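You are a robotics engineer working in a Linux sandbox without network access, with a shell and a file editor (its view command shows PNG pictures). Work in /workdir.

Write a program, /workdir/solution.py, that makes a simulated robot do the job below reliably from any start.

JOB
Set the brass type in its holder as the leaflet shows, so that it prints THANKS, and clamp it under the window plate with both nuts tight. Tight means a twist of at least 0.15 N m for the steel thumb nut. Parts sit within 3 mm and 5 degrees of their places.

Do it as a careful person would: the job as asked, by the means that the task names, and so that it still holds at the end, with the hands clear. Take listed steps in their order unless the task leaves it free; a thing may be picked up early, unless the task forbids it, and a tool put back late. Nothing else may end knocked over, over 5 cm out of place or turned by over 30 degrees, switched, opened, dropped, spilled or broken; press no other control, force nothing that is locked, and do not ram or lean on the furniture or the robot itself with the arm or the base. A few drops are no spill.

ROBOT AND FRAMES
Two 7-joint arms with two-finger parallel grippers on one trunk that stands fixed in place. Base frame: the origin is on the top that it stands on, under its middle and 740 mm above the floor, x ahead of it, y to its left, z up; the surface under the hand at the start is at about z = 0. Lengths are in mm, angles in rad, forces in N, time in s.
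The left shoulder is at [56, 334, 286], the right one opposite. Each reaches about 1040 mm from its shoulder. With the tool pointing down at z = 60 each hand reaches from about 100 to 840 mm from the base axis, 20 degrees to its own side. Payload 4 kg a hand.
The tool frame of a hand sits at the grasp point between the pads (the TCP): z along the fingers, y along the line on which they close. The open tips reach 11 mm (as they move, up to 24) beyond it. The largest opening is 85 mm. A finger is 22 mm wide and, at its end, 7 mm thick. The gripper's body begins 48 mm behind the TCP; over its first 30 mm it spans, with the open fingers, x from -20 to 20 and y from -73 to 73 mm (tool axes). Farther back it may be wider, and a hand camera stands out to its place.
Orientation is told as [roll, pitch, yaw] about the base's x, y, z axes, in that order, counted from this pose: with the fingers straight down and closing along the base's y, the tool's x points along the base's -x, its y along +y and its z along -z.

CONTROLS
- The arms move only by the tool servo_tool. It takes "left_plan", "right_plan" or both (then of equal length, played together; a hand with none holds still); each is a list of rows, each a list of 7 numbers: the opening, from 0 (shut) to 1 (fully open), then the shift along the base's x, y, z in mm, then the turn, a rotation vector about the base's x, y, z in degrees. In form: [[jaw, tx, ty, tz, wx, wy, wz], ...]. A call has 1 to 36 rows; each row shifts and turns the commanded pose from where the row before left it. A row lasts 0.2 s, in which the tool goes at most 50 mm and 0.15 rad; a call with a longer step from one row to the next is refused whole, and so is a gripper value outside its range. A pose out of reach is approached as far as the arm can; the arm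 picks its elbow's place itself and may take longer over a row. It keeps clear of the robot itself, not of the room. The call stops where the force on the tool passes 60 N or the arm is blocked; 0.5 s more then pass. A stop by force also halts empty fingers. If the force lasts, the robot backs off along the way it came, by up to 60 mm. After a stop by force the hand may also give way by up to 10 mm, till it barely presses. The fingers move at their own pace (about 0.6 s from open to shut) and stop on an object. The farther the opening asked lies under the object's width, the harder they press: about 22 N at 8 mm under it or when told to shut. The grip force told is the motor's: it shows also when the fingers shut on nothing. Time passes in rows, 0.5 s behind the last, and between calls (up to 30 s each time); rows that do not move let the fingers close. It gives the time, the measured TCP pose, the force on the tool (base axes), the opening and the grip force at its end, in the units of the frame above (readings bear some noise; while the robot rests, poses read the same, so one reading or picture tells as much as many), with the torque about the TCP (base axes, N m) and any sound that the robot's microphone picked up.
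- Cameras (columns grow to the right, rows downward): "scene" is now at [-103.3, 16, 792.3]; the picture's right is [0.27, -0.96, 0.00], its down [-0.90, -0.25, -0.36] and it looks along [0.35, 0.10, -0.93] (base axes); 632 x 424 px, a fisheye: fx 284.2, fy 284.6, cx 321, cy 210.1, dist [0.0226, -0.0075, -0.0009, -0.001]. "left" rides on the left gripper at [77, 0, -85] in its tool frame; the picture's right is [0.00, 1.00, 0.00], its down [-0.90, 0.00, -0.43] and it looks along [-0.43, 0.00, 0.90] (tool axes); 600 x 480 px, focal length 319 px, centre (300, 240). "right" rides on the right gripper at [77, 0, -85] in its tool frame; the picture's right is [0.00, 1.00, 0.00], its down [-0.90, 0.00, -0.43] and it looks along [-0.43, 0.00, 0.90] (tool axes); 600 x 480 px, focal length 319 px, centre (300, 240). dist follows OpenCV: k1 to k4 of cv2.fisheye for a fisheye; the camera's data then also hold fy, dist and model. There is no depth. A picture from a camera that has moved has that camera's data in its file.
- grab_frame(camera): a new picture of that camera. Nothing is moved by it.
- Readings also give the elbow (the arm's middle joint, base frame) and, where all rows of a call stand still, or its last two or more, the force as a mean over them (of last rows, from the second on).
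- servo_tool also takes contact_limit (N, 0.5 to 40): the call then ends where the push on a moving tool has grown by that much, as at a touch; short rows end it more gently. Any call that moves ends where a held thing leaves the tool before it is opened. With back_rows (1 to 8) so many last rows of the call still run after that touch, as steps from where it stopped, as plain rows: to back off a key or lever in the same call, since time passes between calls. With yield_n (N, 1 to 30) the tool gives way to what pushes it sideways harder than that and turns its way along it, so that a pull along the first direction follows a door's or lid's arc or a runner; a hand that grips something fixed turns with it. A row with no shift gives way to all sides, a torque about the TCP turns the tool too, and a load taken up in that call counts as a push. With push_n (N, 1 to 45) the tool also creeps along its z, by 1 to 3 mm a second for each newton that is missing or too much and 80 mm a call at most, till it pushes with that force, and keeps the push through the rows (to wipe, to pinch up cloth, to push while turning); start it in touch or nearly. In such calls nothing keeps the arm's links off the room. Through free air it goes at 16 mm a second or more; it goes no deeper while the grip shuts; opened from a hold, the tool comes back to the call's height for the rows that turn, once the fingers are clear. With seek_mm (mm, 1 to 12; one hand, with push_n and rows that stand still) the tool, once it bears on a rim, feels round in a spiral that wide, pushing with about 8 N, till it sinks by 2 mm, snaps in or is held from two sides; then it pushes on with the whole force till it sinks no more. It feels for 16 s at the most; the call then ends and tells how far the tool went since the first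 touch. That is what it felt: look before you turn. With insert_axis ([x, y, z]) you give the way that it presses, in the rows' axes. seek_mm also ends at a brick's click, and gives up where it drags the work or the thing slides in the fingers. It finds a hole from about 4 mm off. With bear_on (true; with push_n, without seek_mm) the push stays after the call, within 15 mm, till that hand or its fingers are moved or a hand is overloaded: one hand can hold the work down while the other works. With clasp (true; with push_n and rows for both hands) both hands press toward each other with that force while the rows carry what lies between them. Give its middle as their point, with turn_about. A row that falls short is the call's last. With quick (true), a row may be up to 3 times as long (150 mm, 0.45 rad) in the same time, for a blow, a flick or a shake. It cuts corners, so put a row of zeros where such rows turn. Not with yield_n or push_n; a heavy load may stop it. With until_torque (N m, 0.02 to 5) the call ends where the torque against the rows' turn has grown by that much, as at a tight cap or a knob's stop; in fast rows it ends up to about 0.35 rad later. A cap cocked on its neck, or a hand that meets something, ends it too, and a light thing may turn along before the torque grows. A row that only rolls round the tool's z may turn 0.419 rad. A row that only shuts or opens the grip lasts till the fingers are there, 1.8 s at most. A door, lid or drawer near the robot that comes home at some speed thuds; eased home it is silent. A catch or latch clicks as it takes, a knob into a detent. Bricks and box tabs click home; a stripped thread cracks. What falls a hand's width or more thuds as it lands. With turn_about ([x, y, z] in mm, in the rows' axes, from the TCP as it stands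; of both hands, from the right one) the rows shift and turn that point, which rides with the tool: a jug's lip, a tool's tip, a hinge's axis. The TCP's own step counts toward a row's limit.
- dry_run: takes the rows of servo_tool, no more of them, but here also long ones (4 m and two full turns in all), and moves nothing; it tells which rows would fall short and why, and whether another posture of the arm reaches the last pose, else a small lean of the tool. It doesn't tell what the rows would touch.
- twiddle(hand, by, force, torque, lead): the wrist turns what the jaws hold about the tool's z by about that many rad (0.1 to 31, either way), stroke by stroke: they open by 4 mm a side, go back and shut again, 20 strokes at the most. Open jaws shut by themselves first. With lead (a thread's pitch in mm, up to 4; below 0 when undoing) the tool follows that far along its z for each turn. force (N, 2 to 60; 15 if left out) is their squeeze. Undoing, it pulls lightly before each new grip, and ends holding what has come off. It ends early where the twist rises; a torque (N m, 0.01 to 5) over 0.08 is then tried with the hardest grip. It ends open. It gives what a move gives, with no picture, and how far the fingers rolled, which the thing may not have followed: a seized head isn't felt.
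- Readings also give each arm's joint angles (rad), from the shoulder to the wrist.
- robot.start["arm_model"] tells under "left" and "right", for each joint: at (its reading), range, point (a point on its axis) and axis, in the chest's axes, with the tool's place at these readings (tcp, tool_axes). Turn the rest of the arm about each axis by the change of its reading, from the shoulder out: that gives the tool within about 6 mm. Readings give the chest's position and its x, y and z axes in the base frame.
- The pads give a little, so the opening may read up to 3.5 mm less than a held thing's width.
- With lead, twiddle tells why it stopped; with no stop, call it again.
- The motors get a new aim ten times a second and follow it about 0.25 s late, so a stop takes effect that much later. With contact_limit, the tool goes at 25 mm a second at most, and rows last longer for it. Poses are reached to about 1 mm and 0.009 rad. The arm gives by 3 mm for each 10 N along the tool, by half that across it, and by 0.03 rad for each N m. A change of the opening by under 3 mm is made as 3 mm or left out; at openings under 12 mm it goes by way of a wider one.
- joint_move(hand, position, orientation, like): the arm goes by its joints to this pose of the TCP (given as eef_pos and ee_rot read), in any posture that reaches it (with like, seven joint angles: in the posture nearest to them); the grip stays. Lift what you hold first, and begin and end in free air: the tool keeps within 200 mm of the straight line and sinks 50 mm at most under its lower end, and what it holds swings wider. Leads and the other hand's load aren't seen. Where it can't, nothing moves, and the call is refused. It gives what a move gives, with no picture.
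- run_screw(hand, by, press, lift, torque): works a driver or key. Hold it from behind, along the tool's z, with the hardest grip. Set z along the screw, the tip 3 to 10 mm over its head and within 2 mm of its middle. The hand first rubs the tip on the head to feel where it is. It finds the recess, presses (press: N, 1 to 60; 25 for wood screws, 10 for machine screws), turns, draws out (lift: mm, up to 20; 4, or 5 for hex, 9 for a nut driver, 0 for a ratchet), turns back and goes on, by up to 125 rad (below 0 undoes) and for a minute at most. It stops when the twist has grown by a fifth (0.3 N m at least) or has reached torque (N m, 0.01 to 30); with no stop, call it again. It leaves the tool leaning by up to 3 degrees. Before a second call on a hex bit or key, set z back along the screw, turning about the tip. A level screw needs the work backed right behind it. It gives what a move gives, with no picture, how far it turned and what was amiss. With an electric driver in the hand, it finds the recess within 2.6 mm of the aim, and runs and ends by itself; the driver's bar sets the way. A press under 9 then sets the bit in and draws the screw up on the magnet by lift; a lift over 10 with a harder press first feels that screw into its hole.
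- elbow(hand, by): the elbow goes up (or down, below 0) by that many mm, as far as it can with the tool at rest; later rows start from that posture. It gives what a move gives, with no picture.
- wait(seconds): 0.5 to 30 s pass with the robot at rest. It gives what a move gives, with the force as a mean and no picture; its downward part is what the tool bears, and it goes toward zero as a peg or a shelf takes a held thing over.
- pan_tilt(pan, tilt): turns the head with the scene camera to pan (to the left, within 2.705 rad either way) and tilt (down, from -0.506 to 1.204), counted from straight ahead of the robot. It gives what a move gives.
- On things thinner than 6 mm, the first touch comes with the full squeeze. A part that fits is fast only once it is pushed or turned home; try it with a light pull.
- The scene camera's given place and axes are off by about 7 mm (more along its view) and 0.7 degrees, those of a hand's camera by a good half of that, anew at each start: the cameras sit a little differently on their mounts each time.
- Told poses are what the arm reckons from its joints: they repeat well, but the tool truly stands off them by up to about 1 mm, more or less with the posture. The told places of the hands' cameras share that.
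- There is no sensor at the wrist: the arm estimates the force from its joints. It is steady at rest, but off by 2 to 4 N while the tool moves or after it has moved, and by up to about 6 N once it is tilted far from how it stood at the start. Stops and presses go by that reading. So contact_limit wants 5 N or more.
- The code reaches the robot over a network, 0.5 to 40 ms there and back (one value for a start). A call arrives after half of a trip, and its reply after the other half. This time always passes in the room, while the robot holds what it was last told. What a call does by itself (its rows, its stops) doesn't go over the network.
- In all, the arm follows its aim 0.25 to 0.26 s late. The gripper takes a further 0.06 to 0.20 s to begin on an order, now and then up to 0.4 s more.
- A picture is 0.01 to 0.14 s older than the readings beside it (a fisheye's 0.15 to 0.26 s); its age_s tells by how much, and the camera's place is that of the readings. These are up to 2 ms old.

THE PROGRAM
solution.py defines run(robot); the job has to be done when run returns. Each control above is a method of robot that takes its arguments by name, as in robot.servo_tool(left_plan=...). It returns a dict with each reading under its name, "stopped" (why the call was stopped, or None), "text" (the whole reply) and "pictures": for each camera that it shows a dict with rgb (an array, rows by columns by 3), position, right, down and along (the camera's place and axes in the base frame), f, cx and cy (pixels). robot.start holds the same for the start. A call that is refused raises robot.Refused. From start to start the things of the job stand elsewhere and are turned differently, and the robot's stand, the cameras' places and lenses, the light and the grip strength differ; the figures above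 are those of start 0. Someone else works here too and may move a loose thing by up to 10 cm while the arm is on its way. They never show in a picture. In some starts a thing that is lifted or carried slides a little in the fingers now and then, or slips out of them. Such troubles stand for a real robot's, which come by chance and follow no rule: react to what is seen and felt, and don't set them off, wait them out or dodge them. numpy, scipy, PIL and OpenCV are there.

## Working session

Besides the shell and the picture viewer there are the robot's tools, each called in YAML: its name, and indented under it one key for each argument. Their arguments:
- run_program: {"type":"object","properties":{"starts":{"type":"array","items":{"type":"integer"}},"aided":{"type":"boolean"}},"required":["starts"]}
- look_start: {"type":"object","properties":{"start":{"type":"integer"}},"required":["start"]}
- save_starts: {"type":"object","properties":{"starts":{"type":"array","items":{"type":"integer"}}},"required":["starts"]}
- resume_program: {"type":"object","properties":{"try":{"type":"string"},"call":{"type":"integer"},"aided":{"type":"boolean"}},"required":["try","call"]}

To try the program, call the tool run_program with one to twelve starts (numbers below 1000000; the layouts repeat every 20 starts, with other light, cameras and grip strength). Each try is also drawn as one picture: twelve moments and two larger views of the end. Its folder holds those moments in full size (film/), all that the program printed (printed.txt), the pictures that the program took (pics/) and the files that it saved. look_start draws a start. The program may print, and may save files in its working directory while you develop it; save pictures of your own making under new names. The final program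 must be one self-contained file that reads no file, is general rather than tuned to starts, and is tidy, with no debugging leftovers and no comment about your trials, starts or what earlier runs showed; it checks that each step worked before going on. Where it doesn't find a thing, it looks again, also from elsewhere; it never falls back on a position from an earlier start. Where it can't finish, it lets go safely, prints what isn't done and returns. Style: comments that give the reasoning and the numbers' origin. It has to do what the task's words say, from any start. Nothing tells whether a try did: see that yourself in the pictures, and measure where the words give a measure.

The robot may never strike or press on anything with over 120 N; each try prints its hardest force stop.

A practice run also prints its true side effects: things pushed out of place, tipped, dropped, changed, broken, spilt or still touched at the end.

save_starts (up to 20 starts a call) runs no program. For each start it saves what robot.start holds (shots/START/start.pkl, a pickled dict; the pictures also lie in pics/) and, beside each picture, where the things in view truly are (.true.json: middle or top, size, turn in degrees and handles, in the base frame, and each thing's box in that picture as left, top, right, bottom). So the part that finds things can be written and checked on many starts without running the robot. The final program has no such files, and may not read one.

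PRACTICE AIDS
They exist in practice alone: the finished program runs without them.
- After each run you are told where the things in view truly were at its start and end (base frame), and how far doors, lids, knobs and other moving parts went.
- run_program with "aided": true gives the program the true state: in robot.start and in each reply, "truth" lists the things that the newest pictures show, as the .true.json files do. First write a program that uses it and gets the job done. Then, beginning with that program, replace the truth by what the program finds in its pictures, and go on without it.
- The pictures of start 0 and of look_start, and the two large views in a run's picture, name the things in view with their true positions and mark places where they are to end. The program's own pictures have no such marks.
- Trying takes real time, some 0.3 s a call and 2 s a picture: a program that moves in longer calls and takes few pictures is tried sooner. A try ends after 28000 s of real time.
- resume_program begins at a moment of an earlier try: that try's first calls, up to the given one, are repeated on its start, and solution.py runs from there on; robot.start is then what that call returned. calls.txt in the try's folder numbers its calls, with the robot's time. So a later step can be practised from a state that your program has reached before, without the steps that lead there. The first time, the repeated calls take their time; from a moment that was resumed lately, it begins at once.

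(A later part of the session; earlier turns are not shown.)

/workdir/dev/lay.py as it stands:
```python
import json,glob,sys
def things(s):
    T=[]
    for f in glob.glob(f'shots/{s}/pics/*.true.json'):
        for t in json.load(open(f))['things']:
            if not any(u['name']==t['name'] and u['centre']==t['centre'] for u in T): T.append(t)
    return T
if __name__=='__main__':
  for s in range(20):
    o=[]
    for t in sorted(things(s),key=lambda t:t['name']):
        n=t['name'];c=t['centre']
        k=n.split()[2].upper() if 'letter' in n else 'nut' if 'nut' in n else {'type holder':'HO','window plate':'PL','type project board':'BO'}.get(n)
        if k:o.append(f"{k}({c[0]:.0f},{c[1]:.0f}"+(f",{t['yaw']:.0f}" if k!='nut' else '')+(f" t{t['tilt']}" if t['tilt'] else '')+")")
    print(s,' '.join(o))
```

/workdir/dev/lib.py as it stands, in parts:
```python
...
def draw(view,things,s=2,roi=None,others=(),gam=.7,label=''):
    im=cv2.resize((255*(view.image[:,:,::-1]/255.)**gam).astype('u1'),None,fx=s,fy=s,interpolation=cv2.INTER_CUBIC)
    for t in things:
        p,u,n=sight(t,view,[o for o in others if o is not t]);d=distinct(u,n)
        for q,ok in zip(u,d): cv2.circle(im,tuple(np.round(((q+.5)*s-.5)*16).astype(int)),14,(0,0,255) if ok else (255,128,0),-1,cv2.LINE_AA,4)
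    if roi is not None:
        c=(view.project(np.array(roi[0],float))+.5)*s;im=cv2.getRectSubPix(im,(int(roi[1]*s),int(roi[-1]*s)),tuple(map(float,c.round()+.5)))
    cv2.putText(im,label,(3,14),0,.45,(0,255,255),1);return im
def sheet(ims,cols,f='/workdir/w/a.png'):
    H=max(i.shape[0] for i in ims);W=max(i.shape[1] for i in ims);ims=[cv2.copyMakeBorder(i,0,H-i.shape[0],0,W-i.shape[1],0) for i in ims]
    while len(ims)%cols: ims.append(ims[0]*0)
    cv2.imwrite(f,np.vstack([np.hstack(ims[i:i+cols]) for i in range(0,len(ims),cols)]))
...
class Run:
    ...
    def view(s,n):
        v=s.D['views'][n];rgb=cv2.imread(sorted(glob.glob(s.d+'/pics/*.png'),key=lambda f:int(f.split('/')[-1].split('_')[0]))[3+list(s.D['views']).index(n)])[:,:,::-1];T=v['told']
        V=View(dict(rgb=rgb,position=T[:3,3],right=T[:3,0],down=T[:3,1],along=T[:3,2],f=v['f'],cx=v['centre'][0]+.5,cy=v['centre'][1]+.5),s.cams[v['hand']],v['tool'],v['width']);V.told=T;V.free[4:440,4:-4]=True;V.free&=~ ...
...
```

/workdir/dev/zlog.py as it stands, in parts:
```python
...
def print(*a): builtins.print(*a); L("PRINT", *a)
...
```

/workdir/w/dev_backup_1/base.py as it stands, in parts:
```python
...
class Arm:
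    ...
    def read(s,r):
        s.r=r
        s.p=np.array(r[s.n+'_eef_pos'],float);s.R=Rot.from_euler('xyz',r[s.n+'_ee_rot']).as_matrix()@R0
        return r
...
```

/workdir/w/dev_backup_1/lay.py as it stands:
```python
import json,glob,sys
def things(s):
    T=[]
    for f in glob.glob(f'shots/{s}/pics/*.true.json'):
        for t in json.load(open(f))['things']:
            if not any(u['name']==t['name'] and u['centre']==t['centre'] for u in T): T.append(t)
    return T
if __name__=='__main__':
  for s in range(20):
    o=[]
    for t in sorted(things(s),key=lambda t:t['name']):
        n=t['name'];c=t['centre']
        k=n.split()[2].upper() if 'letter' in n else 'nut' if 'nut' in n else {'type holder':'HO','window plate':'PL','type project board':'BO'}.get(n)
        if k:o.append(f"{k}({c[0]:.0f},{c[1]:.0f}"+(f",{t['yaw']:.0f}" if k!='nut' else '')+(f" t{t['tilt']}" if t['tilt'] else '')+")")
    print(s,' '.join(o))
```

run_program:
  starts: [10,11,12,14,18,19,0,1,2,3,4,5]
  aided: true

```text
start 10: the program ran to its end; ended at 1294 s after 618 calls; force stops 0; side effects: none; picture: runs/026_start10/film.png
truly, at the start (base frame, mm): type holder middle [237.0, 42.0, 24.0], turned -91.0 degrees; brass letter t type middle [437.0, 171.0, 20.0], turned -162.0 degrees; brass letter h type middle [169.0, 164.0, 20.0], turned -26.0 degrees; brass letter a type middle [365.0, 283.0, 20.0], turned -82.0 degrees; brass letter n type middle [320.0, 248.0, 20.0], turned -92.0 degrees; brass letter k type middle [336.0, 168.0, 20.0], turned -60.0 degrees; brass letter s type middle [240.0, 297.0, 20.0], turned 67.0 degrees; window plate middle [345.0, -49.0, 21.0], turned -91.0 degrees; steel thumb nut middle [159.0, 33.0, 13.0],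 turned -89.0 degrees; steel thumb nut middle [255.0, -116.0, 13.0], turned -63.0 degrees; stamp leaflet middle [568.0, 71.0, 133.0], turned -90.0 degrees; type project board middle [292.0, 41.0, 9.0], turned -91.0 degrees; brass letter y type middle [384.0, 225.0, 20.0], turned -90.0 degrees; floral paper pad middle [569.0, 570.0, 14.0], turned -97.0 degrees; script paper pad middle [574.0, 575.0, 5.0], turned -86.0 degrees; brass letter l type middle [189.0, 234.0, 20.0], turned -87.0 degrees
truly, at the end (base frame, mm): type holder middle [236.0, 42.0, 24.0], turned -91.0 degrees; brass letter t type middle [235.0, -11.0, 30.0], turned -91.0 degrees; brass letter h type middle [235.0, 9.0, 30.0], turned -92.0 degrees; brass letter a type middle [236.0, 31.0, 30.0], turned -92.0 degrees; brass letter n type middle [237.0, 54.0, 30.0], turned -92.0 degrees; brass letter k type middle [237.0, 75.0, 30.0], turned -91.0 degrees; brass letter s type middle [238.0, 95.0, 30.0], turned 89.0 degrees; window plate middle [237.0, 43.0, 28.0], turned -92.0 degrees; steel thumb nut middle [238.0, 143.0, 35.0], turned 167.0 degrees; steel thumb nut middle [234.0, -59.0, 35.0], turned -169.0 degrees
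While trying to set the H: the H sits badly in the fingers.
While trying to lay the plate on: the plate has slipped out of the fingers.
While trying to put the first nut on: the nut has slipped out of the fingers.
While trying to put the second nut on: the nut has slipped out of the fingers.
Done: THANKS is set and clamped.

start 11: the program ran to its end; ended at 1139 s after 505 calls; force stops 0; side effects: none; picture: runs/026_start11/film.png
truly, at the start (base frame, mm): type holder middle [226.0, -34.0, 24.0], turned -90.0 degrees; brass letter t type middle [338.0, 39.0, 20.0], turned 158.0 degrees; brass letter h type middle [171.0, 285.0, 20.0], turned 33.0 degrees; brass letter a type middle [240.0, 234.0, 20.0], turned -179.0 degrees; brass letter n type middle [420.0, 95.0, 20.0], turned 110.0 degrees; brass letter k type middle [453.0, -51.0, 10.0], turned 169.0 degrees; brass letter s type middle [354.0, 208.0, 20.0], turned 54.0 degrees; window plate middle [337.0, -123.0, 21.0], turned -90.0 degrees; steel thumb nut middle [86.0, -133.0, 5.0], turned 117.0 degrees; steel thumb nut middle [279.0, 25.0, 13.0], turned -2.0 degrees; stamp leaflet middle [569.0, -34.0, 133.0], turned -90.0 degrees; type project board middle [281.0, -34.0, 9.0], turned -90.0 degrees; brass letter y type middle [369.0, 152.0, 20.0], turned -88.0 degrees; floral paper pad middle [569.0, 520.0, 14.0], turned -97.0 degrees; brass letter l type middle [174.0, 156.0, 20.0], turned -85.0 degrees; script paper pad middle [574.0, 525.0, 5.0], turned -86.0 degrees
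truly, at the end (base frame, mm): type holder middle [225.0, -34.0, 24.0], turned -89.0 degrees; brass letter t type middle [226.0, -88.0, 30.0], turned -90.0 degrees; brass letter h type middle [225.0, -67.0, 30.0], turned 90.0 degrees; brass letter a type middle [225.0, -45.0, 30.0], turned -90.0 degrees; brass letter n type middle [225.0, -23.0, 30.0], turned 90.0 degrees; brass letter k type middle [225.0, 0.0, 30.0], turned -89.0 degrees; brass letter s type middle [225.0, 19.0, 30.0], turned 91.0 degrees; window plate middle [226.0, -34.0, 28.0], turned -89.0 degrees; steel thumb nut middle [226.0, -135.0, 35.0], turned 11.0 degrees; steel thumb nut middle [224.0, 67.0, 35.0], turned -107.0 degrees
While trying to set the K: there is no clear way to put the type down.
Done: THANKS is set and clamped.

start 12: the program ran to its end; ended at 1191 s after 540 calls; force stops 0; side effects: none; picture: runs/026_start12/film.png
truly, at the start (base frame, mm): type holder middle [234.0, -65.0, 24.0], turned -90.0 degrees; brass letter t type middle [410.0, -70.0, 20.0], turned -114.0 degrees; brass letter h type middle [20.0, 205.0, 12.0], turned 132.0 degrees; brass letter a type middle [317.0, 224.0, 20.0], turned -62.0 degrees; brass letter n type middle [388.0, 56.0, 20.0], turned 147.0 degrees; brass letter k type middle [392.0, -2.0, 20.0], turned 89.0 degrees; brass letter s type middle [244.0, 144.0, 20.0], turned 140.0 degrees; window plate middle [344.0, -155.0, 21.0], turned -90.0 degrees; steel thumb nut middle [172.0, -198.0, 13.0], turned -46.0 degrees; steel thumb nut middle [432.0, -202.0, 13.0], turned -137.0 degrees; stamp leaflet middle [564.0, -65.0, 133.0], turned -90.0 degrees; brass letter y type middle [379.0, 120.0, 20.0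], turned -89.0 degrees; type project board middle [289.0, -65.0, 9.0], turned -90.0 degrees; brass letter l type middle [184.0, 126.0, 20.0], turned -86.0 degrees
truly, at the end (base frame, mm): type holder middle [234.0, -65.0, 24.0], turned -90.0 degrees; brass letter t type middle [234.0, -118.0, 30.0], turned -90.0 degrees; brass letter h type middle [233.0, -98.0, 30.0], turned -90.0 degrees; brass letter a type middle [233.0, -76.0, 30.0], turned -90.0 degrees; brass letter n type middle [234.0, -53.0, 30.0], turned 90.0 degrees; brass letter k type middle [233.0, -32.0, 30.0], turned -90.0 degrees; brass letter s type middle [234.0, -11.0, 30.0], turned 90.0 degrees; window plate middle [234.0, -64.0, 28.0], turned -90.0 degrees; steel thumb nut middle [233.0, -166.0, 35.0], turned -146.0 degrees; steel thumb nut middle [234.0, 36.0, 35.0], turned 122.0 degrees
While trying to set the T: the fingers have not got the T.
Done: THANKS is set and clamped.

start 14: the program ran to its end; ended at 1160 s after 507 calls; force stops 0; side effects: none; picture: runs/026_start14/film.png
truly, at the start (base frame, mm): type holder middle [279.0, -1.0, 24.0], turned -77.0 degrees; brass letter t type middle [473.0, 46.0, 20.0], turned 127.0 degrees; brass letter h type middle [166.0, 252.0, 11.0], turned 178.0 degrees; brass letter a type middle [410.0, 252.0, 20.0], turned -48.0 degrees; brass letter n type middle [488.0, 138.0, 20.0], turned 161.0 degrees; brass letter k type middle [480.0, -29.0, 20.0], turned -107.0 degrees; brass letter s type middle [479.0, 214.0, 20.0], turned -51.0 degrees; window plate middle [394.0, -105.0, 21.0], turned -90.0 degrees; steel thumb nut middle [261.0, -269.0, 13.0], turned -61.0 degrees; steel thumb nut middle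 [483.0, -128.0, 13.0], turned 99.0 degrees; stamp leaflet middle [614.0, -15.0, 133.0], turned -90.0 degrees; type project board middle [339.0, -15.0, 9.0], turned -90.0 degrees; brass letter y type middle [429.0, 170.0, 20.0], turned -89.0 degrees; brass letter l type middle [234.0, 176.0, 20.0], turned -86.0 degrees
truly, at the end (base frame, mm): type holder middle [278.0, -1.0, 24.0], turned -77.0 degrees; brass letter t type middle [290.0, -53.0, 30.0], turned -77.0 degrees; brass letter h type middle [286.0, -33.0, 30.0], turned -78.0 degrees; brass letter a type middle [281.0, -11.0, 30.0], turned -77.0 degrees; brass letter n type middle [276.0, 11.0, 30.0], turned 103.0 degrees; brass letter k type middle [271.0, 32.0, 30.0], turned -77.0 degrees; brass letter s type middle [267.0, 51.0, 30.0], turned -77.0 degrees; window plate middle [279.0, 0.0, 28.0], turned -77.0 degrees; steel thumb nut middle [301.0, -100.0, 35.0], turned -150.0 degrees; steel thumb nut middle [256.0, 98.0, 35.0], turned 10.0 degrees
Done: THANKS is set and clamped.

start 18: the program ran to its end; ended at 1219 s after 532 calls; force stops 0; side effects: none; picture: runs/026_start18/film.png
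truly, at the start (base frame, mm): type holder middle [234.0, -55.0, 24.0], turned -89.0 degrees; brass letter t type middle [430.0, -150.0, 20.0], turned 72.0 degrees; brass letter h type middle [173.0, 292.0, 20.0], turned -166.0 degrees; brass letter a type middle [353.0, 190.0, 20.0], turned 172.0 degrees; brass letter n type middle [433.0, 109.0, 20.0], turned 145.0 degrees; brass letter k type middle [350.0, 29.0, 20.0], turned -130.0 degrees; brass letter s type middle [284.0, 225.0, 20.0], turned -166.0 degrees; window plate middle [346.0, -143.0, 21.0], turned -89.0 degrees; steel thumb nut middle [68.0, -237.0, 5.0], turned -85.0 degrees; steel thumb nut middle [274.0, -224.0, 13.0], turned -83.0 degrees; stamp leaflet middle [564.0, -65.0, 133.0], turned -90.0 degrees; floral paper pad middle [569.0, 470.0, 14.0], turned -97.0 degrees; script paper pad middle [574.0, 475.0, 5.0], turned -86.0 degrees; type project board middle [289.0, -54.0, 9.0], turned -89.0 degrees; brass letter y type middle [375.0, 133.0, 20.0], turned -88.0 degrees; brass letter l type middle [180.0, 135.0, 20.0], turned -84.0 degrees
truly, at the end (base frame, mm): type holder middle [234.0, -55.0, 24.0], turned -89.0 degrees; brass letter t type middle [236.0, -108.0, 30.0], turned -89.0 degrees; brass letter h type middle [235.0, -88.0, 30.0], turned -89.0 degrees; brass letter a type middle [234.0, -66.0, 30.0], turned -89.0 degrees; brass letter n type middle [234.0, -43.0, 30.0], turned 91.0 degrees; brass letter k type middle [234.0, -22.0, 30.0], turned -89.0 degrees; brass letter s type middle [233.0, -1.0, 30.0], turned -89.0 degrees; window plate middle [234.0, -55.0, 28.0], turned -89.0 degrees; steel thumb nut middle [232.0, 46.0, 35.0], turned 57.0 degrees; steel thumb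 nut middle [237.0, -156.0, 35.0], turned 179.0 degrees
While trying to set the N: the N has slipped out of the fingers.
Done: THANKS is set and clamped.

start 19: the program ran to its end; ended at 1196 s after 534 calls; force stops 0; side effects: none; picture: runs/026_start19/film.png
truly, at the start (base frame, mm): type holder middle [234.0, -115.0, 24.0], turned -90.0 degrees; brass letter t type middle [411.0, -120.0, 20.0], turned 105.0 degrees; brass letter h type middle [95.0, -39.0, 12.0], turned -24.0 degrees; brass letter a type middle [369.0, 139.0, 20.0], turned 34.0 degrees; brass letter n type middle [314.0, 92.0, 20.0], turned -91.0 degrees; brass letter k type middle [326.0, -42.0, 20.0], turned -113.0 degrees; brass letter s type middle [293.0, 205.0, 20.0], turned -58.0 degrees; window plate middle [344.0, -205.0, 21.0], turned -90.0 degrees; steel thumb nut middle [76.0, -246.0, 5.0], turned 144.0 degrees; steel thumb nut middle [398.0, -292.0, 13.0], turned 92.0 degrees; brass letter y type middle [379.0, 70.0, 20.0], turned -89.0 degrees; stamp leaflet middle [555.0, -127.0, 133.0], turned -89.0 degrees; brass letter l type middle [184.0, 76.0, 20.0], turned -86.0 degrees; lace bobbin middle [594.0, -675.0, 45.0], turned 90.0 degrees; type project board middle [289.0, -115.0, 9.0], turned -90.0 degrees; floral paper pad middle [569.0, 420.0, 14.0], turned -97.0 degrees
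truly, at the end (base frame, mm): type holder middle [234.0, -115.0, 24.0], turned -90.0 degrees; brass letter t type middle [234.0, -168.0, 30.0], turned -90.0 degrees; brass letter h type middle [234.0, -148.0, 30.0], turned -90.0 degrees; brass letter a type middle [234.0, -126.0, 30.0], turned -90.0 degrees; brass letter n type middle [234.0, -103.0, 30.0], turned -90.0 degrees; brass letter k type middle [234.0, -82.0, 30.0], turned -89.0 degrees; brass letter s type middle [234.0, -61.0, 30.0], turned -90.0 degrees; window plate middle [233.0, -115.0, 28.0], turned -90.0 degrees; steel thumb nut middle [234.0, -14.0, 35.0], turned -5.0 degrees
While trying to set the S: the fingers have not got the S.
Done: THANKS is set and clamped.

start 0: the program ran to its end; ended at 1885 s after 845 calls; force stops 0; side effects: none; picture: runs/026_start0/film.png
truly, at the start (base frame, mm): type holder middle [242.0, 14.0, 24.0], turned -90.0 degrees; brass letter t type middle [319.0, 180.0, 20.0], turned -102.0 degrees; brass letter h type middle [139.0, 41.0, 17.0], turned 126.0 degrees; brass letter a type middle [322.0, 279.0, 20.0], turned -46.0 degrees; brass letter n type middle [356.0, 66.0, 20.0], turned -95.0 degrees; brass letter k type middle [339.0, 127.0, 20.0], turned -178.0 degrees; brass letter s type middle [260.0, 343.0, 20.0], turned -144.0 degrees; window plate middle [352.0, -76.0, 21.0], turned -90.0 degrees; steel thumb nut middle [181.0, -138.0, 13.0], turned 71.0 degrees; steel thumb nut middle [261.0, -136.0, 13.0], turned 62.0 degrees; brass letter y type middle [385.0, 200.0, 20.0], turned -89.0 degrees; stamp leaflet middle [564.0, 35.0, 133.0], turned -90.0 degrees; type project board middle [297.0, 14.0, 9.0], turned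 -90.0 degrees; brass letter l type middle [190.0, 204.0, 20.0], turned -85.0 degrees; floral paper pad middle [569.0, 570.0, 14.0], turned -97.0 degrees; script paper pad middle [574.0, 575.0, 5.0], turned -86.0 degrees
truly, at the end (base frame, mm): type holder middle [242.0, 14.0, 24.0], turned -90.0 degrees; brass letter t type middle [242.0, -40.0, 30.0], turned -90.0 degrees; brass letter h type middle [241.0, -19.0, 30.0], turned -90.0 degrees; brass letter a type middle [242.0, 3.0, 30.0], turned -90.0 degrees; brass letter n type middle [242.0, 26.0, 30.0], turned -90.0 degrees; brass letter k type middle [241.0, 47.0, 30.0], turned -90.0 degrees; brass letter s type middle [241.0, 67.0, 30.0], turned -90.0 degrees; window plate middle [242.0, 14.0, 28.0], turned -90.0 degrees; steel thumb nut middle [241.0, 115.0, 35.0], turned -11.0 degrees; steel thumb nut middle [242.0, -87.0, 35.0], turned -34.0 degrees
While trying to set the T: the T has slipped out of the fingers.
While trying to put the first nut on: the fingers have met something on the way to the nut.
While trying to put the first nut on: the fingers have met something on the way to the nut.
While trying to put the first nut on: the fingers have met something on the way to the nut.
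While trying to put the first nut on: the fingers have met something on the way to the nut.
While trying to put the second nut on: the nut is not where it was.
While trying to put the second nut on: there is no way to grip the nut.
Done: THANKS is set and clamped.

start 1: the program ran to its end; ended at 1034 s after 430 calls; force stops 0; side effects: none; picture: runs/026_start1/film.png
truly, at the start (base frame, mm): type holder middle [225.0, -22.0, 24.0], turned -88.0 degrees; brass letter t type middle [334.0, 101.0, 20.0], turned 105.0 degrees; brass letter h type middle [138.0, 59.0, 20.0], turned -26.0 degrees; brass letter a type middle [250.0, 274.0, 20.0], turned -144.0 degrees; brass letter n type middle [300.0, 187.0, 20.0], turned -90.0 degrees; brass letter k type middle [272.0, 11.0, 20.0], turned -178.0 degrees; brass letter s type middle [236.0, 147.0, 20.0], turned -91.0 degrees; window plate middle [338.0, -109.0, 21.0], turned -88.0 degrees; steel thumb nut middle [158.0, 115.0, 13.0], turned 164.0 degrees; steel thumb nut middle [402.0, -68.0, 13.0], turned 141.0 degrees; stamp leaflet middle [564.0, -27.0, 133.0], turned -92.0 degrees; type project board middle [280.0, -21.0, 9.0], turned -88.0 degrees; brass letter y type middle [366.0, 167.0, 20.0], turned -87.0 degrees; floral paper pad middle [569.0, 520.0, 14.0], turned -97.0 degrees; script paper pad middle [574.0, 525.0, 5.0], turned -86.0 degrees; brass letter l type middle [170.0, 167.0, 20.0], turned -84.0 degrees
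truly, at the end (base frame, mm): type holder middle [225.0, -22.0, 24.0], turned -89.0 degrees; brass letter t type middle [226.0, -76.0, 30.0], turned -89.0 degrees; brass letter h type middle [226.0, -55.0, 30.0], turned -89.0 degrees; brass letter a type middle [225.0, -33.0, 30.0], turned -89.0 degrees; brass letter n type middle [224.0, -11.0, 30.0], turned -89.0 degrees; brass letter k type middle [225.0, 11.0, 30.0], turned -89.0 degrees; brass letter s type middle [224.0, 31.0, 30.0], turned -89.0 degrees; window plate middle [225.0, -21.0, 28.0], turned -89.0 degrees; steel thumb nut middle [223.0, 79.0, 35.0], turned 62.0 degrees; steel thumb nut middle [227.0, -123.0, 35.0], turned 135.0 degrees
Done: THANKS is set and clamped.

start 2: the program ran to its end; ended at 1086 s after 481 calls; force stops 0; side effects: none; picture: runs/026_start2/film.png
truly, at the start (base frame, mm): type holder middle [281.0, -31.0, 24.0], turned -90.0 degrees; brass letter t type middle [436.0, 48.0, 20.0], turned -75.0 degrees; brass letter h type middle [218.0, 81.0, 20.0], turned 162.0 degrees; brass letter a type middle [355.0, 238.0, 20.0], turned 58.0 degrees; brass letter n type middle [383.0, 64.0, 20.0], turned -20.0 degrees; brass letter k type middle [472.0, 140.0, 20.0], turned -116.0 degrees; brass letter s type middle [295.0, 278.0, 20.0], turned 72.0 degrees; window plate middle [390.0, -121.0, 21.0], turned -90.0 degrees; steel thumb nut middle [153.0, -167.0, 5.0], turned 69.0 degrees; steel thumb nut middle [333.0, -38.0, 13.0], turned 59.0 degrees; stamp leaflet middle [616.0, -37.0, 133.0], turned -90.0 degrees; type project board middle [336.0, -31.0, 9.0], turned -90.0 degrees; brass letter y type middle [427.0, 153.0, 20.0], turned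 -89.0 degrees; brass letter l type middle [232.0, 160.0, 20.0], turned -86.0 degrees
truly, at the end (base frame, mm): type holder middle [280.0, -31.0, 24.0], turned -90.0 degrees; brass letter t type middle [280.0, -84.0, 30.0], turned -90.0 degrees; brass letter h type middle [280.0, -63.0, 30.0], turned 90.0 degrees; brass letter a type middle [280.0, -41.0, 30.0], turned -90.0 degrees; brass letter n type middle [280.0, -19.0, 30.0], turned -90.0 degrees; brass letter k type middle [281.0, 3.0, 30.0], turned -90.0 degrees; brass letter s type middle [280.0, 23.0, 30.0], turned 90.0 degrees; window plate middle [280.0, -30.0, 28.0], turned -90.0 degrees; steel thumb nut middle [281.0, 70.0, 35.0], turned 133.0 degrees; steel thumb nut middle [280.0, -132.0, 35.0], turned -37.0 degrees
While trying to set the A: the A has slipped out of the fingers.
While trying to put the second nut on: the nut has slipped out of the fingers.
Done: THANKS is set and clamped.

start 3: the program ran to its end; ended at 1248 s after 563 calls; force stops 0; side effects: none; picture: runs/026_start3/film.png
truly, at the start (base frame, mm): type holder middle [283.0, 7.0, 24.0], turned 91.0 degrees; brass letter t type middle [299.0, 203.0, 20.0], turned -138.0 degrees; brass letter h type middle [143.0, 59.0, 12.0], turned 111.0 degrees; brass letter a type middle [355.0, 276.0, 20.0], turned -111.0 degrees; brass letter n type middle [405.0, 124.0, 20.0], turned 26.0 degrees; brass letter k type middle [343.0, -93.0, 20.0], turned 180.0 degrees; brass letter s type middle [458.0, 268.0, 20.0], turned 2.0 degrees; window plate middle [394.0, -55.0, 21.0], turned -90.0 degrees; steel thumb nut middle [155.0, -38.0, 5.0], turned 105.0 degrees; steel thumb nut middle [459.0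, -98.0, 13.0], turned 49.0 degrees; stamp leaflet middle [607.0, 73.0, 133.0], turned -89.0 degrees; type project board middle [339.0, 35.0, 9.0], turned -90.0 degrees; brass letter y type middle [429.0, 220.0, 20.0], turned -89.0 degrees; brass letter l type middle [234.0, 226.0, 20.0], turned -86.0 degrees; floral paper pad middle [619.0, 570.0, 14.0], turned -97.0 degrees; script paper pad middle [624.0, 575.0, 5.0], turned -86.0 degrees
truly, at the end (base frame, mm): type holder middle [284.0, 7.0, 24.0], turned 90.0 degrees; brass letter t type middle [283.0, 60.0, 30.0], turned 90.0 degrees; brass letter h type middle [284.0, 40.0, 30.0], turned 90.0 degrees; brass letter a type middle [283.0, 17.0, 30.0], turned 90.0 degrees; brass letter n type middle [284.0, -5.0, 30.0], turned 90.0 degrees; brass letter k type middle [284.0, -27.0, 30.0], turned 91.0 degrees; brass letter s type middle [284.0, -47.0, 30.0], turned 90.0 degrees; window plate middle [284.0, 7.0, 28.0], turned -90.0 degrees; steel thumb nut middle [283.0, 108.0, 35.0], turned -14.0 degrees; steel thumb nut middle [285.0, -94.0, 35.0], turned -147.0 degrees
While trying to set the H: the H has slipped out of the fingers.
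While trying to put the second nut on: the fingers have not got the nut.
Done: THANKS is set and clamped.

start 4: the program ran to its end; ended at 1301 s after 601 calls; force stops 0; side effects: none; picture: runs/026_start4/film.png
truly, at the start (base frame, mm): type holder middle [284.0, -15.0, 24.0], turned -90.0 degrees; brass letter t type middle [427.0, 66.0, 20.0], turned 26.0 degrees; brass letter h type middle [218.0, -80.0, 20.0], turned 33.0 degrees; brass letter a type middle [347.0, 272.0, 20.0], turned -103.0 degrees; brass letter n type middle [371.0, 97.0, 20.0], turned -105.0 degrees; brass letter k type middle [320.0, -181.0, 20.0], turned 131.0 degrees; brass letter s type middle [299.0, 154.0, 20.0], turned -93.0 degrees; window plate middle [394.0, -105.0, 21.0], turned -90.0 degrees; steel thumb nut middle [147.0, -98.0, 5.0], turned 0.0 degrees; steel thumb nut middle [338.0, -88.0, 13.0], turned 28.0 degrees; stamp leaflet middle [611.0, -45.0, 133.0], turned -90.0 degrees; brass letter y type middle [429.0, 170.0, 20.0], turned -89.0 degrees; type project board middle [339.0, -15.0, 9.0], turned -90.0 degrees; brass letter l type middle [234.0, 176.0, 20.0], turned -86.0 degrees
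truly, at the end (base frame, mm): type holder middle [284.0, -15.0, 24.0], turned -90.0 degrees; brass letter t type middle [284.0, -68.0, 30.0], turned -90.0 degrees; brass letter h type middle [284.0, -47.0, 30.0], turned 90.0 degrees; brass letter a type middle [284.0, -25.0, 30.0], turned -90.0 degrees; brass letter n type middle [284.0, -3.0, 30.0], turned -90.0 degrees; brass letter k type middle [284.0, 19.0, 30.0], turned -90.0 degrees; brass letter s type middle [284.0, 39.0, 30.0], turned -90.0 degrees; window plate middle [284.0, -16.0, 28.0], turned -89.0 degrees; steel thumb nut middle [283.0, 86.0, 35.0], turned -109.0 degrees; steel thumb nut middle [284.0, -116.0, 35.0], turned -63.0 degrees
While trying to set the K: the K has slipped out of the fingers.
While trying to put the second nut on: the nut has slipped out of the fingers.
Done: THANKS is set and clamped.

start 5: the program ran to its end; ended at 1125 s after 502 calls; force stops 0; side effects: none; picture: runs/026_start5/film.png
truly, at the start (base frame, mm): type holder middle [234.0, -65.0, 24.0], turned -90.0 degrees; brass letter t type middle [436.0, -45.0, 20.0], turned 103.0 degrees; brass letter a type middle [384.0, 161.0, 20.0], turned 87.0 degrees; brass letter n type middle [374.0, 79.0, 20.0], turned -51.0 degrees; brass letter k type middle [416.0, -189.0, 20.0], turned -46.0 degrees; brass letter s type middle [288.0, 212.0, 20.0], turned -83.0 degrees; window plate middle [344.0, -155.0, 21.0], turned -90.0 degrees; steel thumb nut middle [64.0, -162.0, 5.0], turned 30.0 degrees; steel thumb nut middle [427.0, -117.0, 13.0], turned -65.0 degrees; stamp leaflet middle [570.0, -55.0, 133.0], turned -90.0 degrees; brass letter y type middle [379.0, 120.0, 20.0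], turned -89.0 degrees; type project board middle [289.0, -65.0, 9.0], turned -90.0 degrees; brass letter l type middle [184.0, 126.0, 20.0], turned -86.0 degrees
truly, at the end (base frame, mm): type holder middle [234.0, -65.0, 24.0], turned -90.0 degrees; brass letter t type middle [234.0, -118.0, 30.0], turned -90.0 degrees; brass letter h type middle [234.0, -98.0, 30.0], turned -90.0 degrees; brass letter a type middle [234.0, -76.0, 30.0], turned -90.0 degrees; brass letter n type middle [234.0, -53.0, 30.0], turned -90.0 degrees; brass letter k type middle [234.0, -32.0, 30.0], turned -90.0 degrees; brass letter s type middle [234.0, -12.0, 30.0], turned -90.0 degrees; window plate middle [234.0, -66.0, 28.0], turned -90.0 degrees; steel thumb nut middle [234.0, -166.0, 35.0], turned 23.0 degrees; steel thumb nut middle [234.0, 36.0, 35.0], turned 1.0 degrees
Done: THANKS is set and clamped.
```

```bash
cd /workdir; F='dry \|> confirm\|> sight\|> release\|< choose\|> choose\|TRUTH'; awk '/> start_nut/{f=1} f' runs/026_start0/log.txt | grep -v "$F" | grep "pick_up\|PRINT\|TOUCH\|recognise\|put_down\|trip\|slack\|twiddle" | cut -c1-200 | head -50; echo; grep -B8 "no clear way" runs/026_start11/log.txt | grep -v "$F" | cut -c1-220; echo; grep -B7 -A1 "sits badly" runs/026_start10/log.txt | cut -c1-200; grep END runs/026_start19/log.txt | grep nut
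```

```text
[ 340    512   572]  > pick_up nut[ 260.59 -137.12   13.      0.      0.     -0.  ] right grip[ 0.    0.   21.37  0.    0.    0.  ]w22.0 34.00
[ 345    532   586]    glide [ 260.19 -136.42   34.4    -0.     -0.03    0.  ] miss [ 0.39 -0.38 -6.71  0.23 -0.37  0.12] TOUCH w34.4
[ 345    532   586] PRINT While trying to put the first nut on: the fingers have met something on the way to the nut.
[ 355    550   603]     recognise [349, 352, 355] nut[ 260.21 -136.89   13.57   -0.01    0.01   -0.  ]
[ 357    550   605]  > pick_up nut[ 260.21 -136.89   13.      0.      0.     -0.  ] right grip[ 0.    0.   21.37  0.    0.    0.  ]w22.0 34.00
[ 361    568   617]    glide [ 260.28 -136.5    34.4    -0.     -0.04   -0.  ] miss [-0.12  0.   -6.31 -0.23 -0.25 -0.34] TOUCH w34.4
[ 361    568   617] PRINT While trying to put the first nut on: the fingers have met something on the way to the nut.
[ 371    587   634]     recognise [365, 368, 371] nut[ 259.98 -136.92   13.31    0.     -0.01   -0.  ]
[ 401    662   698]  > pick_up nut[ 259.98 -136.92   13.      0.      0.     -0.  ] left grip[  0.     0.    21.37   0.     0.   -15.  ]w22.0 28.00
[ 406    671   705]    glide [ 260.56 -136.86   34.4    -0.01   -0.02  -15.  ] miss [-0.06 -0.17 -4.49  0.34 -0.21 -0.1 ] TOUCH w27.9
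[ 406    671   705] PRINT While trying to put the first nut on: the fingers have met something on the way to the nut.
[ 416    681   717]     recognise [410, 413, 416] nut[ 260.55 -136.87   13.07   -0.02   -0.     -0.  ]
[ 445    741   771]  > pick_up nut[ 260.55 -136.87   13.      0.      0.     -0.  ] right grip[ 0.    0.   21.37  0.    0.   30.  ]w22.0 34.00
[ 450    762   785]    glide [ 260.37 -136.26   34.4     0.01   -0.03   30.  ] miss [ 0.49  0.47 -6.9   0.11  0.03 -0.02] TOUCH w34.4
[ 450    762   785] PRINT While trying to put the first nut on: the fingers have met something on the way to the nut.
[ 460    780   801]     recognise [454, 457, 460] nut[ 260.13 -137.05   13.23   -0.01    0.     -0.  ]
[ 489    854   861]  > pick_up nut[ 260.13 -137.05   13.      0.      0.     -0.  ] left grip[  0.     0.    21.37   0.     0.   -30.  ]w22.0 34.00
[ 503    885   896]   glide [ 242.68  -88.5    59.71    0.25   -0.42 -119.68] miss [ 0.05 -0.47 -2.99  0.06  0.09  0.24] TOUCH w22.9
[ 504    933   966]   twiddle {'stopped': None, 'fingers rolled': 12.566, 'strokes': 5}  [242.0, -87.6, 62.4] 34.9
[ 507    934   967]  > pick_up nut[ 180.87 -138.46   13.      0.      0.     -0.  ] left grip[  0.     0.    21.37   0.     0.   180.  ]w22.0 34.00
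[ 510    941   972] PRINT While trying to put the second nut on: the nut is not where it was.
[ 520    955   984]     recognise [514, 517, 520] None
[ 529    970   997]     recognise [523, 526, 529] None
[ 565   1049  1065]     recognise [559, 562, 565] None
[ 568   1057  1070]     trip right [ 209.     34.9   104.51   28.6    -5.24 -121.65] [ 262.62   95.46  141.91   -8.81   25.08 -123.01] 16 swings 2 overlap 1 True
[ 575   1068  1081]     recognise [569, 572, 575] None
[ 584   1084  1094]     recognise [578, 581, 584] nut[ 241.18    7.61   29.85   24.82  -16.72 -120.57]
[ 601   1145  1155] PRINT While trying to put the second nut on: there is no way to grip the nut.
[ 610   1169  1173]     recognise [604, 607, 610] None
[ 616   1180  1181]     trip left [289.37  91.96  89.79 -28.14  31.02  85.11] [232.74   0.89 145.67 -11.1  -22.61 -38.96] 16 swings 2 overlap 1 True
[ 620   1184  1187]     recognise [613, 617, 620] None
[ 655   1256  1247]     recognise [649, 652, 655] None
[ 658   1264  1253]     trip right [ 208.1    35.2   104.71   28.74   -5.04 -121.7 ] [ 262.62   95.46  141.91   -8.81   25.08 -123.01] 16 swings 2 overlap 1 True
[ 665   1274  1263]     recognise [659, 662, 665] None
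[ 674   1290  1276]     recognise [668, 671, 674] None
[ 683   1310  1293]     recognise [677, 680, 683] None
[ 692   1338  1314]     recognise [686, 689, 692] nut[ 264.73 -171.92   12.71    0.      0.01    0.  ]
[ 718   1409  1367]     recognise [712, 715, 718] A[241.85   1.83  28.55  -0.02  -0.04 -89.51]
[ 720   1409  1370]  > pick_up nut[ 264.73 -171.92   13.      0.      0.      0.  ] left grip[  0.     0.    21.37   0.     0.   180.  ]w22.0 34.00
[ 734   1436  1395]   glide [241.44 114.02  59.25  -0.48  -0.82  90.36] miss [-0.02 -0.08 -3.04 -0.02  0.09  0.06] TOUCH w22.9
[ 735   1484  1463]   twiddle {'stopped': None, 'fingers rolled': 12.566, 'strokes': 5}  [241.6, 114.9, 60.9] 34.9
[ 736   1485  1464]  > slack nut[241.71 -88.41  41.15  -0.16  -0.1  -90.09]
[ 742   1502  1475]   trip left [221.17 -48.64 108.59 -23.17  24.51 165.43] [ 247.25 -103.1   120.42  -13.59  -26.94  -38.81] 16 swings 2 overlap 1 True
[ 746   1506  1478]  < slack 3.78
[ 753   1574  1565]   twiddle {'stopped': None, 'fingers rolled': 15.533, 'strokes': 6}  [242.9, -86.5, 59.8] 34.9
[ 754   1634  1653]   twiddle {'stopped': 'the twist at the wrist rose to the torque asked for', 'fingers rolled': 9.652, 'strokes': 6}  [242.5, -88.1, 58.6] 34.4
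[ 755   1635  1653]  > slack nut[242.29 -88.29  35.07  -0.11   0.16 -89.75]
[ 761   1648  1663]   trip left [ 227.27  -85.74  114.79  -16.51   25.08 -158.89] [ 247.82 -102.98  114.34  -13.59  -26.94  -38.81] 16 swings 2 overlap 1 True
[ 765   1652  1666]  < slack 0.29
[ 786   1678  1705]  > slack nut[241.53 114.15  39.99   0.21   0.25 -89.54]

[ 262    469   508]    REFUSED joint_move it found no way there; nothing moved
[ 264    471   511]    REFUSED joint_move it found no way there; nothing moved
[ 264    471   511]    trip left [378.7   79.83  82.54 -30.6    0.07 -90.62] [340.    78.81  83.31 -59.68   0.05  89.85] 16 swings 6 overlap 1 False
[ 265    471   512]    REFUSED joint_move it found no way there; nothing moved
[ 266    471   513]    REFUSED joint_move it found no way there; nothing moved
[ 268    474   515]    REFUSED joint_move it found no way there; nothing moved
[ 268    474   516]    trip left [378.7   79.93 202.24 -30.71   0.07 -90.62] [340.    78.81  83.31 -59.68   0.05  89.85] 66 swings 4 overlap 1 False
[ 268    474   516]   < put_down False
[ 268    474   516] PRINT While trying to set the K: there is no clear way to put the type down.

[ 184    331   341]    fit holder[236.36  42.96  24.78  -0.1    0.01 -90.86] by [ 0.1   0.14 -0.22 -0.01 -0.1   0.03] met 0.89 views [184]
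[ 185    331   342]   glide [235.64  14.82  58.33   0.01  -0.34  89.08] miss [-0.39 -0.36 -0.03  0.01  0.02 -0.24]  w22.1
[ 186    333   346]   glide [235.64  14.8   46.83   0.01  -0.34  89.08] miss [-0.61 -0.5  -8.63 -0.05  0.14  0.16] TOUCH w22.1
[ 187    334   348]   glide [236.14  14.81  59.33   0.01  -0.34  89.08] miss [ 0.41  0.03  0.16 -0.05  0.02  0.27]  w22.1
[ 187    334   348]   > sight_load right
[ 188    334   349]    TRUTH brass letter h type [236.0, 12.0, 34.0] -91.0 1 vs H[236.34  11.88  38.66  -0.12   0.06 -91.13]
[ 188    334   349]    fit H[236.36  11.93  38.17  -0.12   0.06 -91.12] by [-0.05  0.02 -0.49 -0.   -0.    0.01] met 0.53 views [188]
[ 188    334   349] PRINT While trying to set the H: the H sits badly in the fingers.
[ 188    334   349] > recover H[236.34  11.88  38.66  -0.12   0.06 -91.13] False
[ 534   1196  1476] END nut[233.51 -14.24  35.19  -0.1    0.04 -89.58] [-101.37    0.09   10.6     0.1    -0.02   -0.01]
[ 534   1196  1476] END nut[ 235.   -217.15   35.19   -0.09    0.02  -89.63] [101.55   0.08  10.31   0.12  -0.01  -0.06]
```

View /workdir/runs/026_start19/film.png

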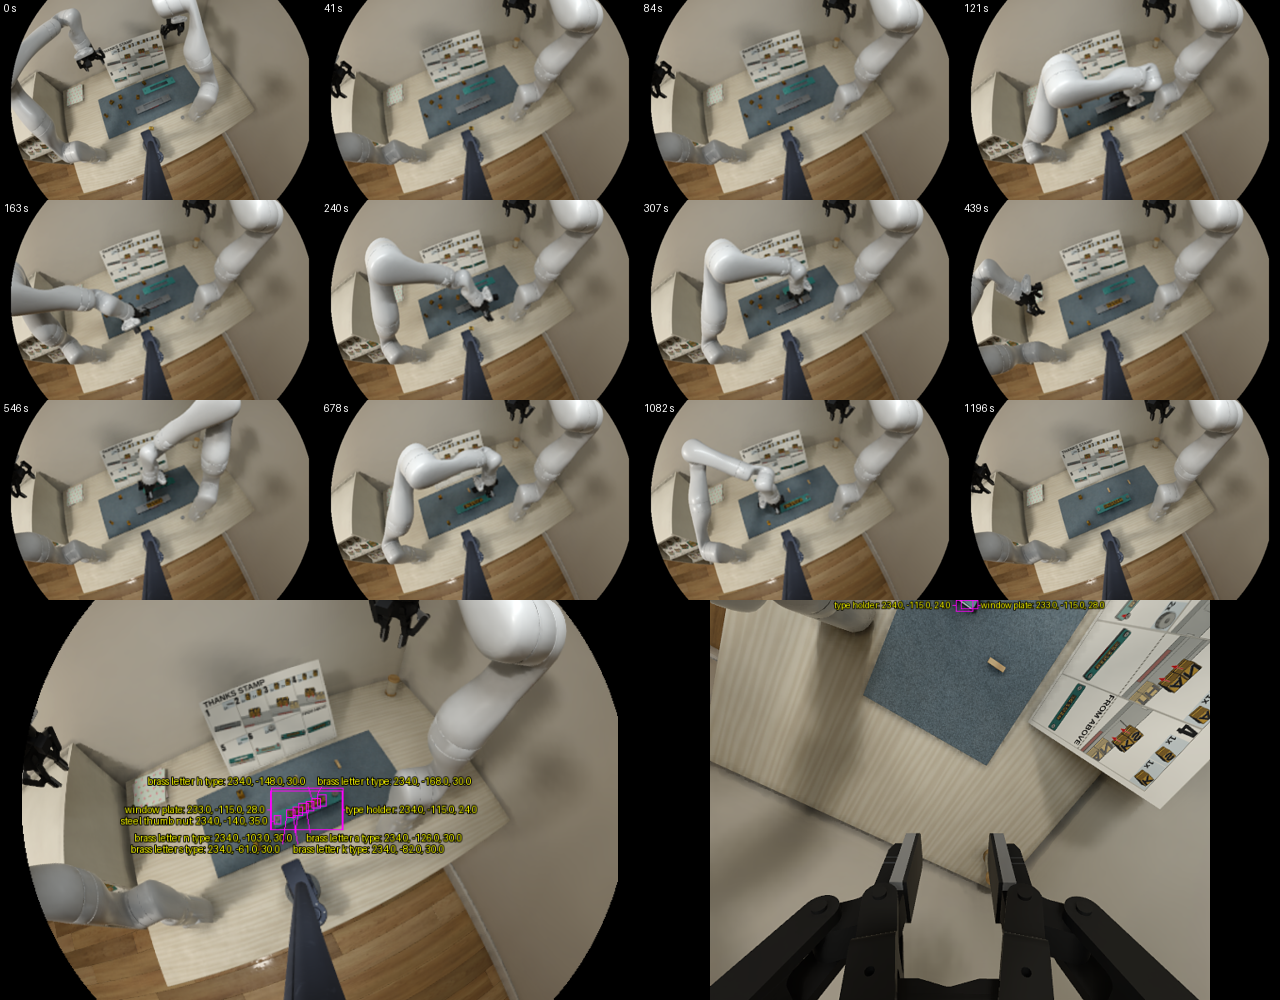

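```bash
cd /workdir; cat > w/v1.py <<'E'
exec(open('/workdir/dev/lib.py').read())
R=Run('026_start19');n=[k for k,v in R.D['views'].items() if any('nut' in t['name'] and t['centre'][1]<-200 for t in v['truth'])][-1]
print(n,max(R.D['views']),[(t['centre'],t['tilt']) for t in R.view(n).truth if 'nut' in t['name']])
ims=[draw(R.view(n),[],1,label=str(n))]
R=Run('026_start0');ns=[n for n in R.D['views'] if 340<n<362]+[581]
print(ns)
ims+=[draw(R.view(n),[],1,label=str(n)) for n in ns[:4]+ns[-1:]]
sheet(ims,3)
E
python3 w/v1.py
```

```text
512 512 [([234.0, -216.0, 35.0], 0), ([233.0, -14.0, 35.0], 0)]
[343, 349, 352, 355, 359, 581]
```

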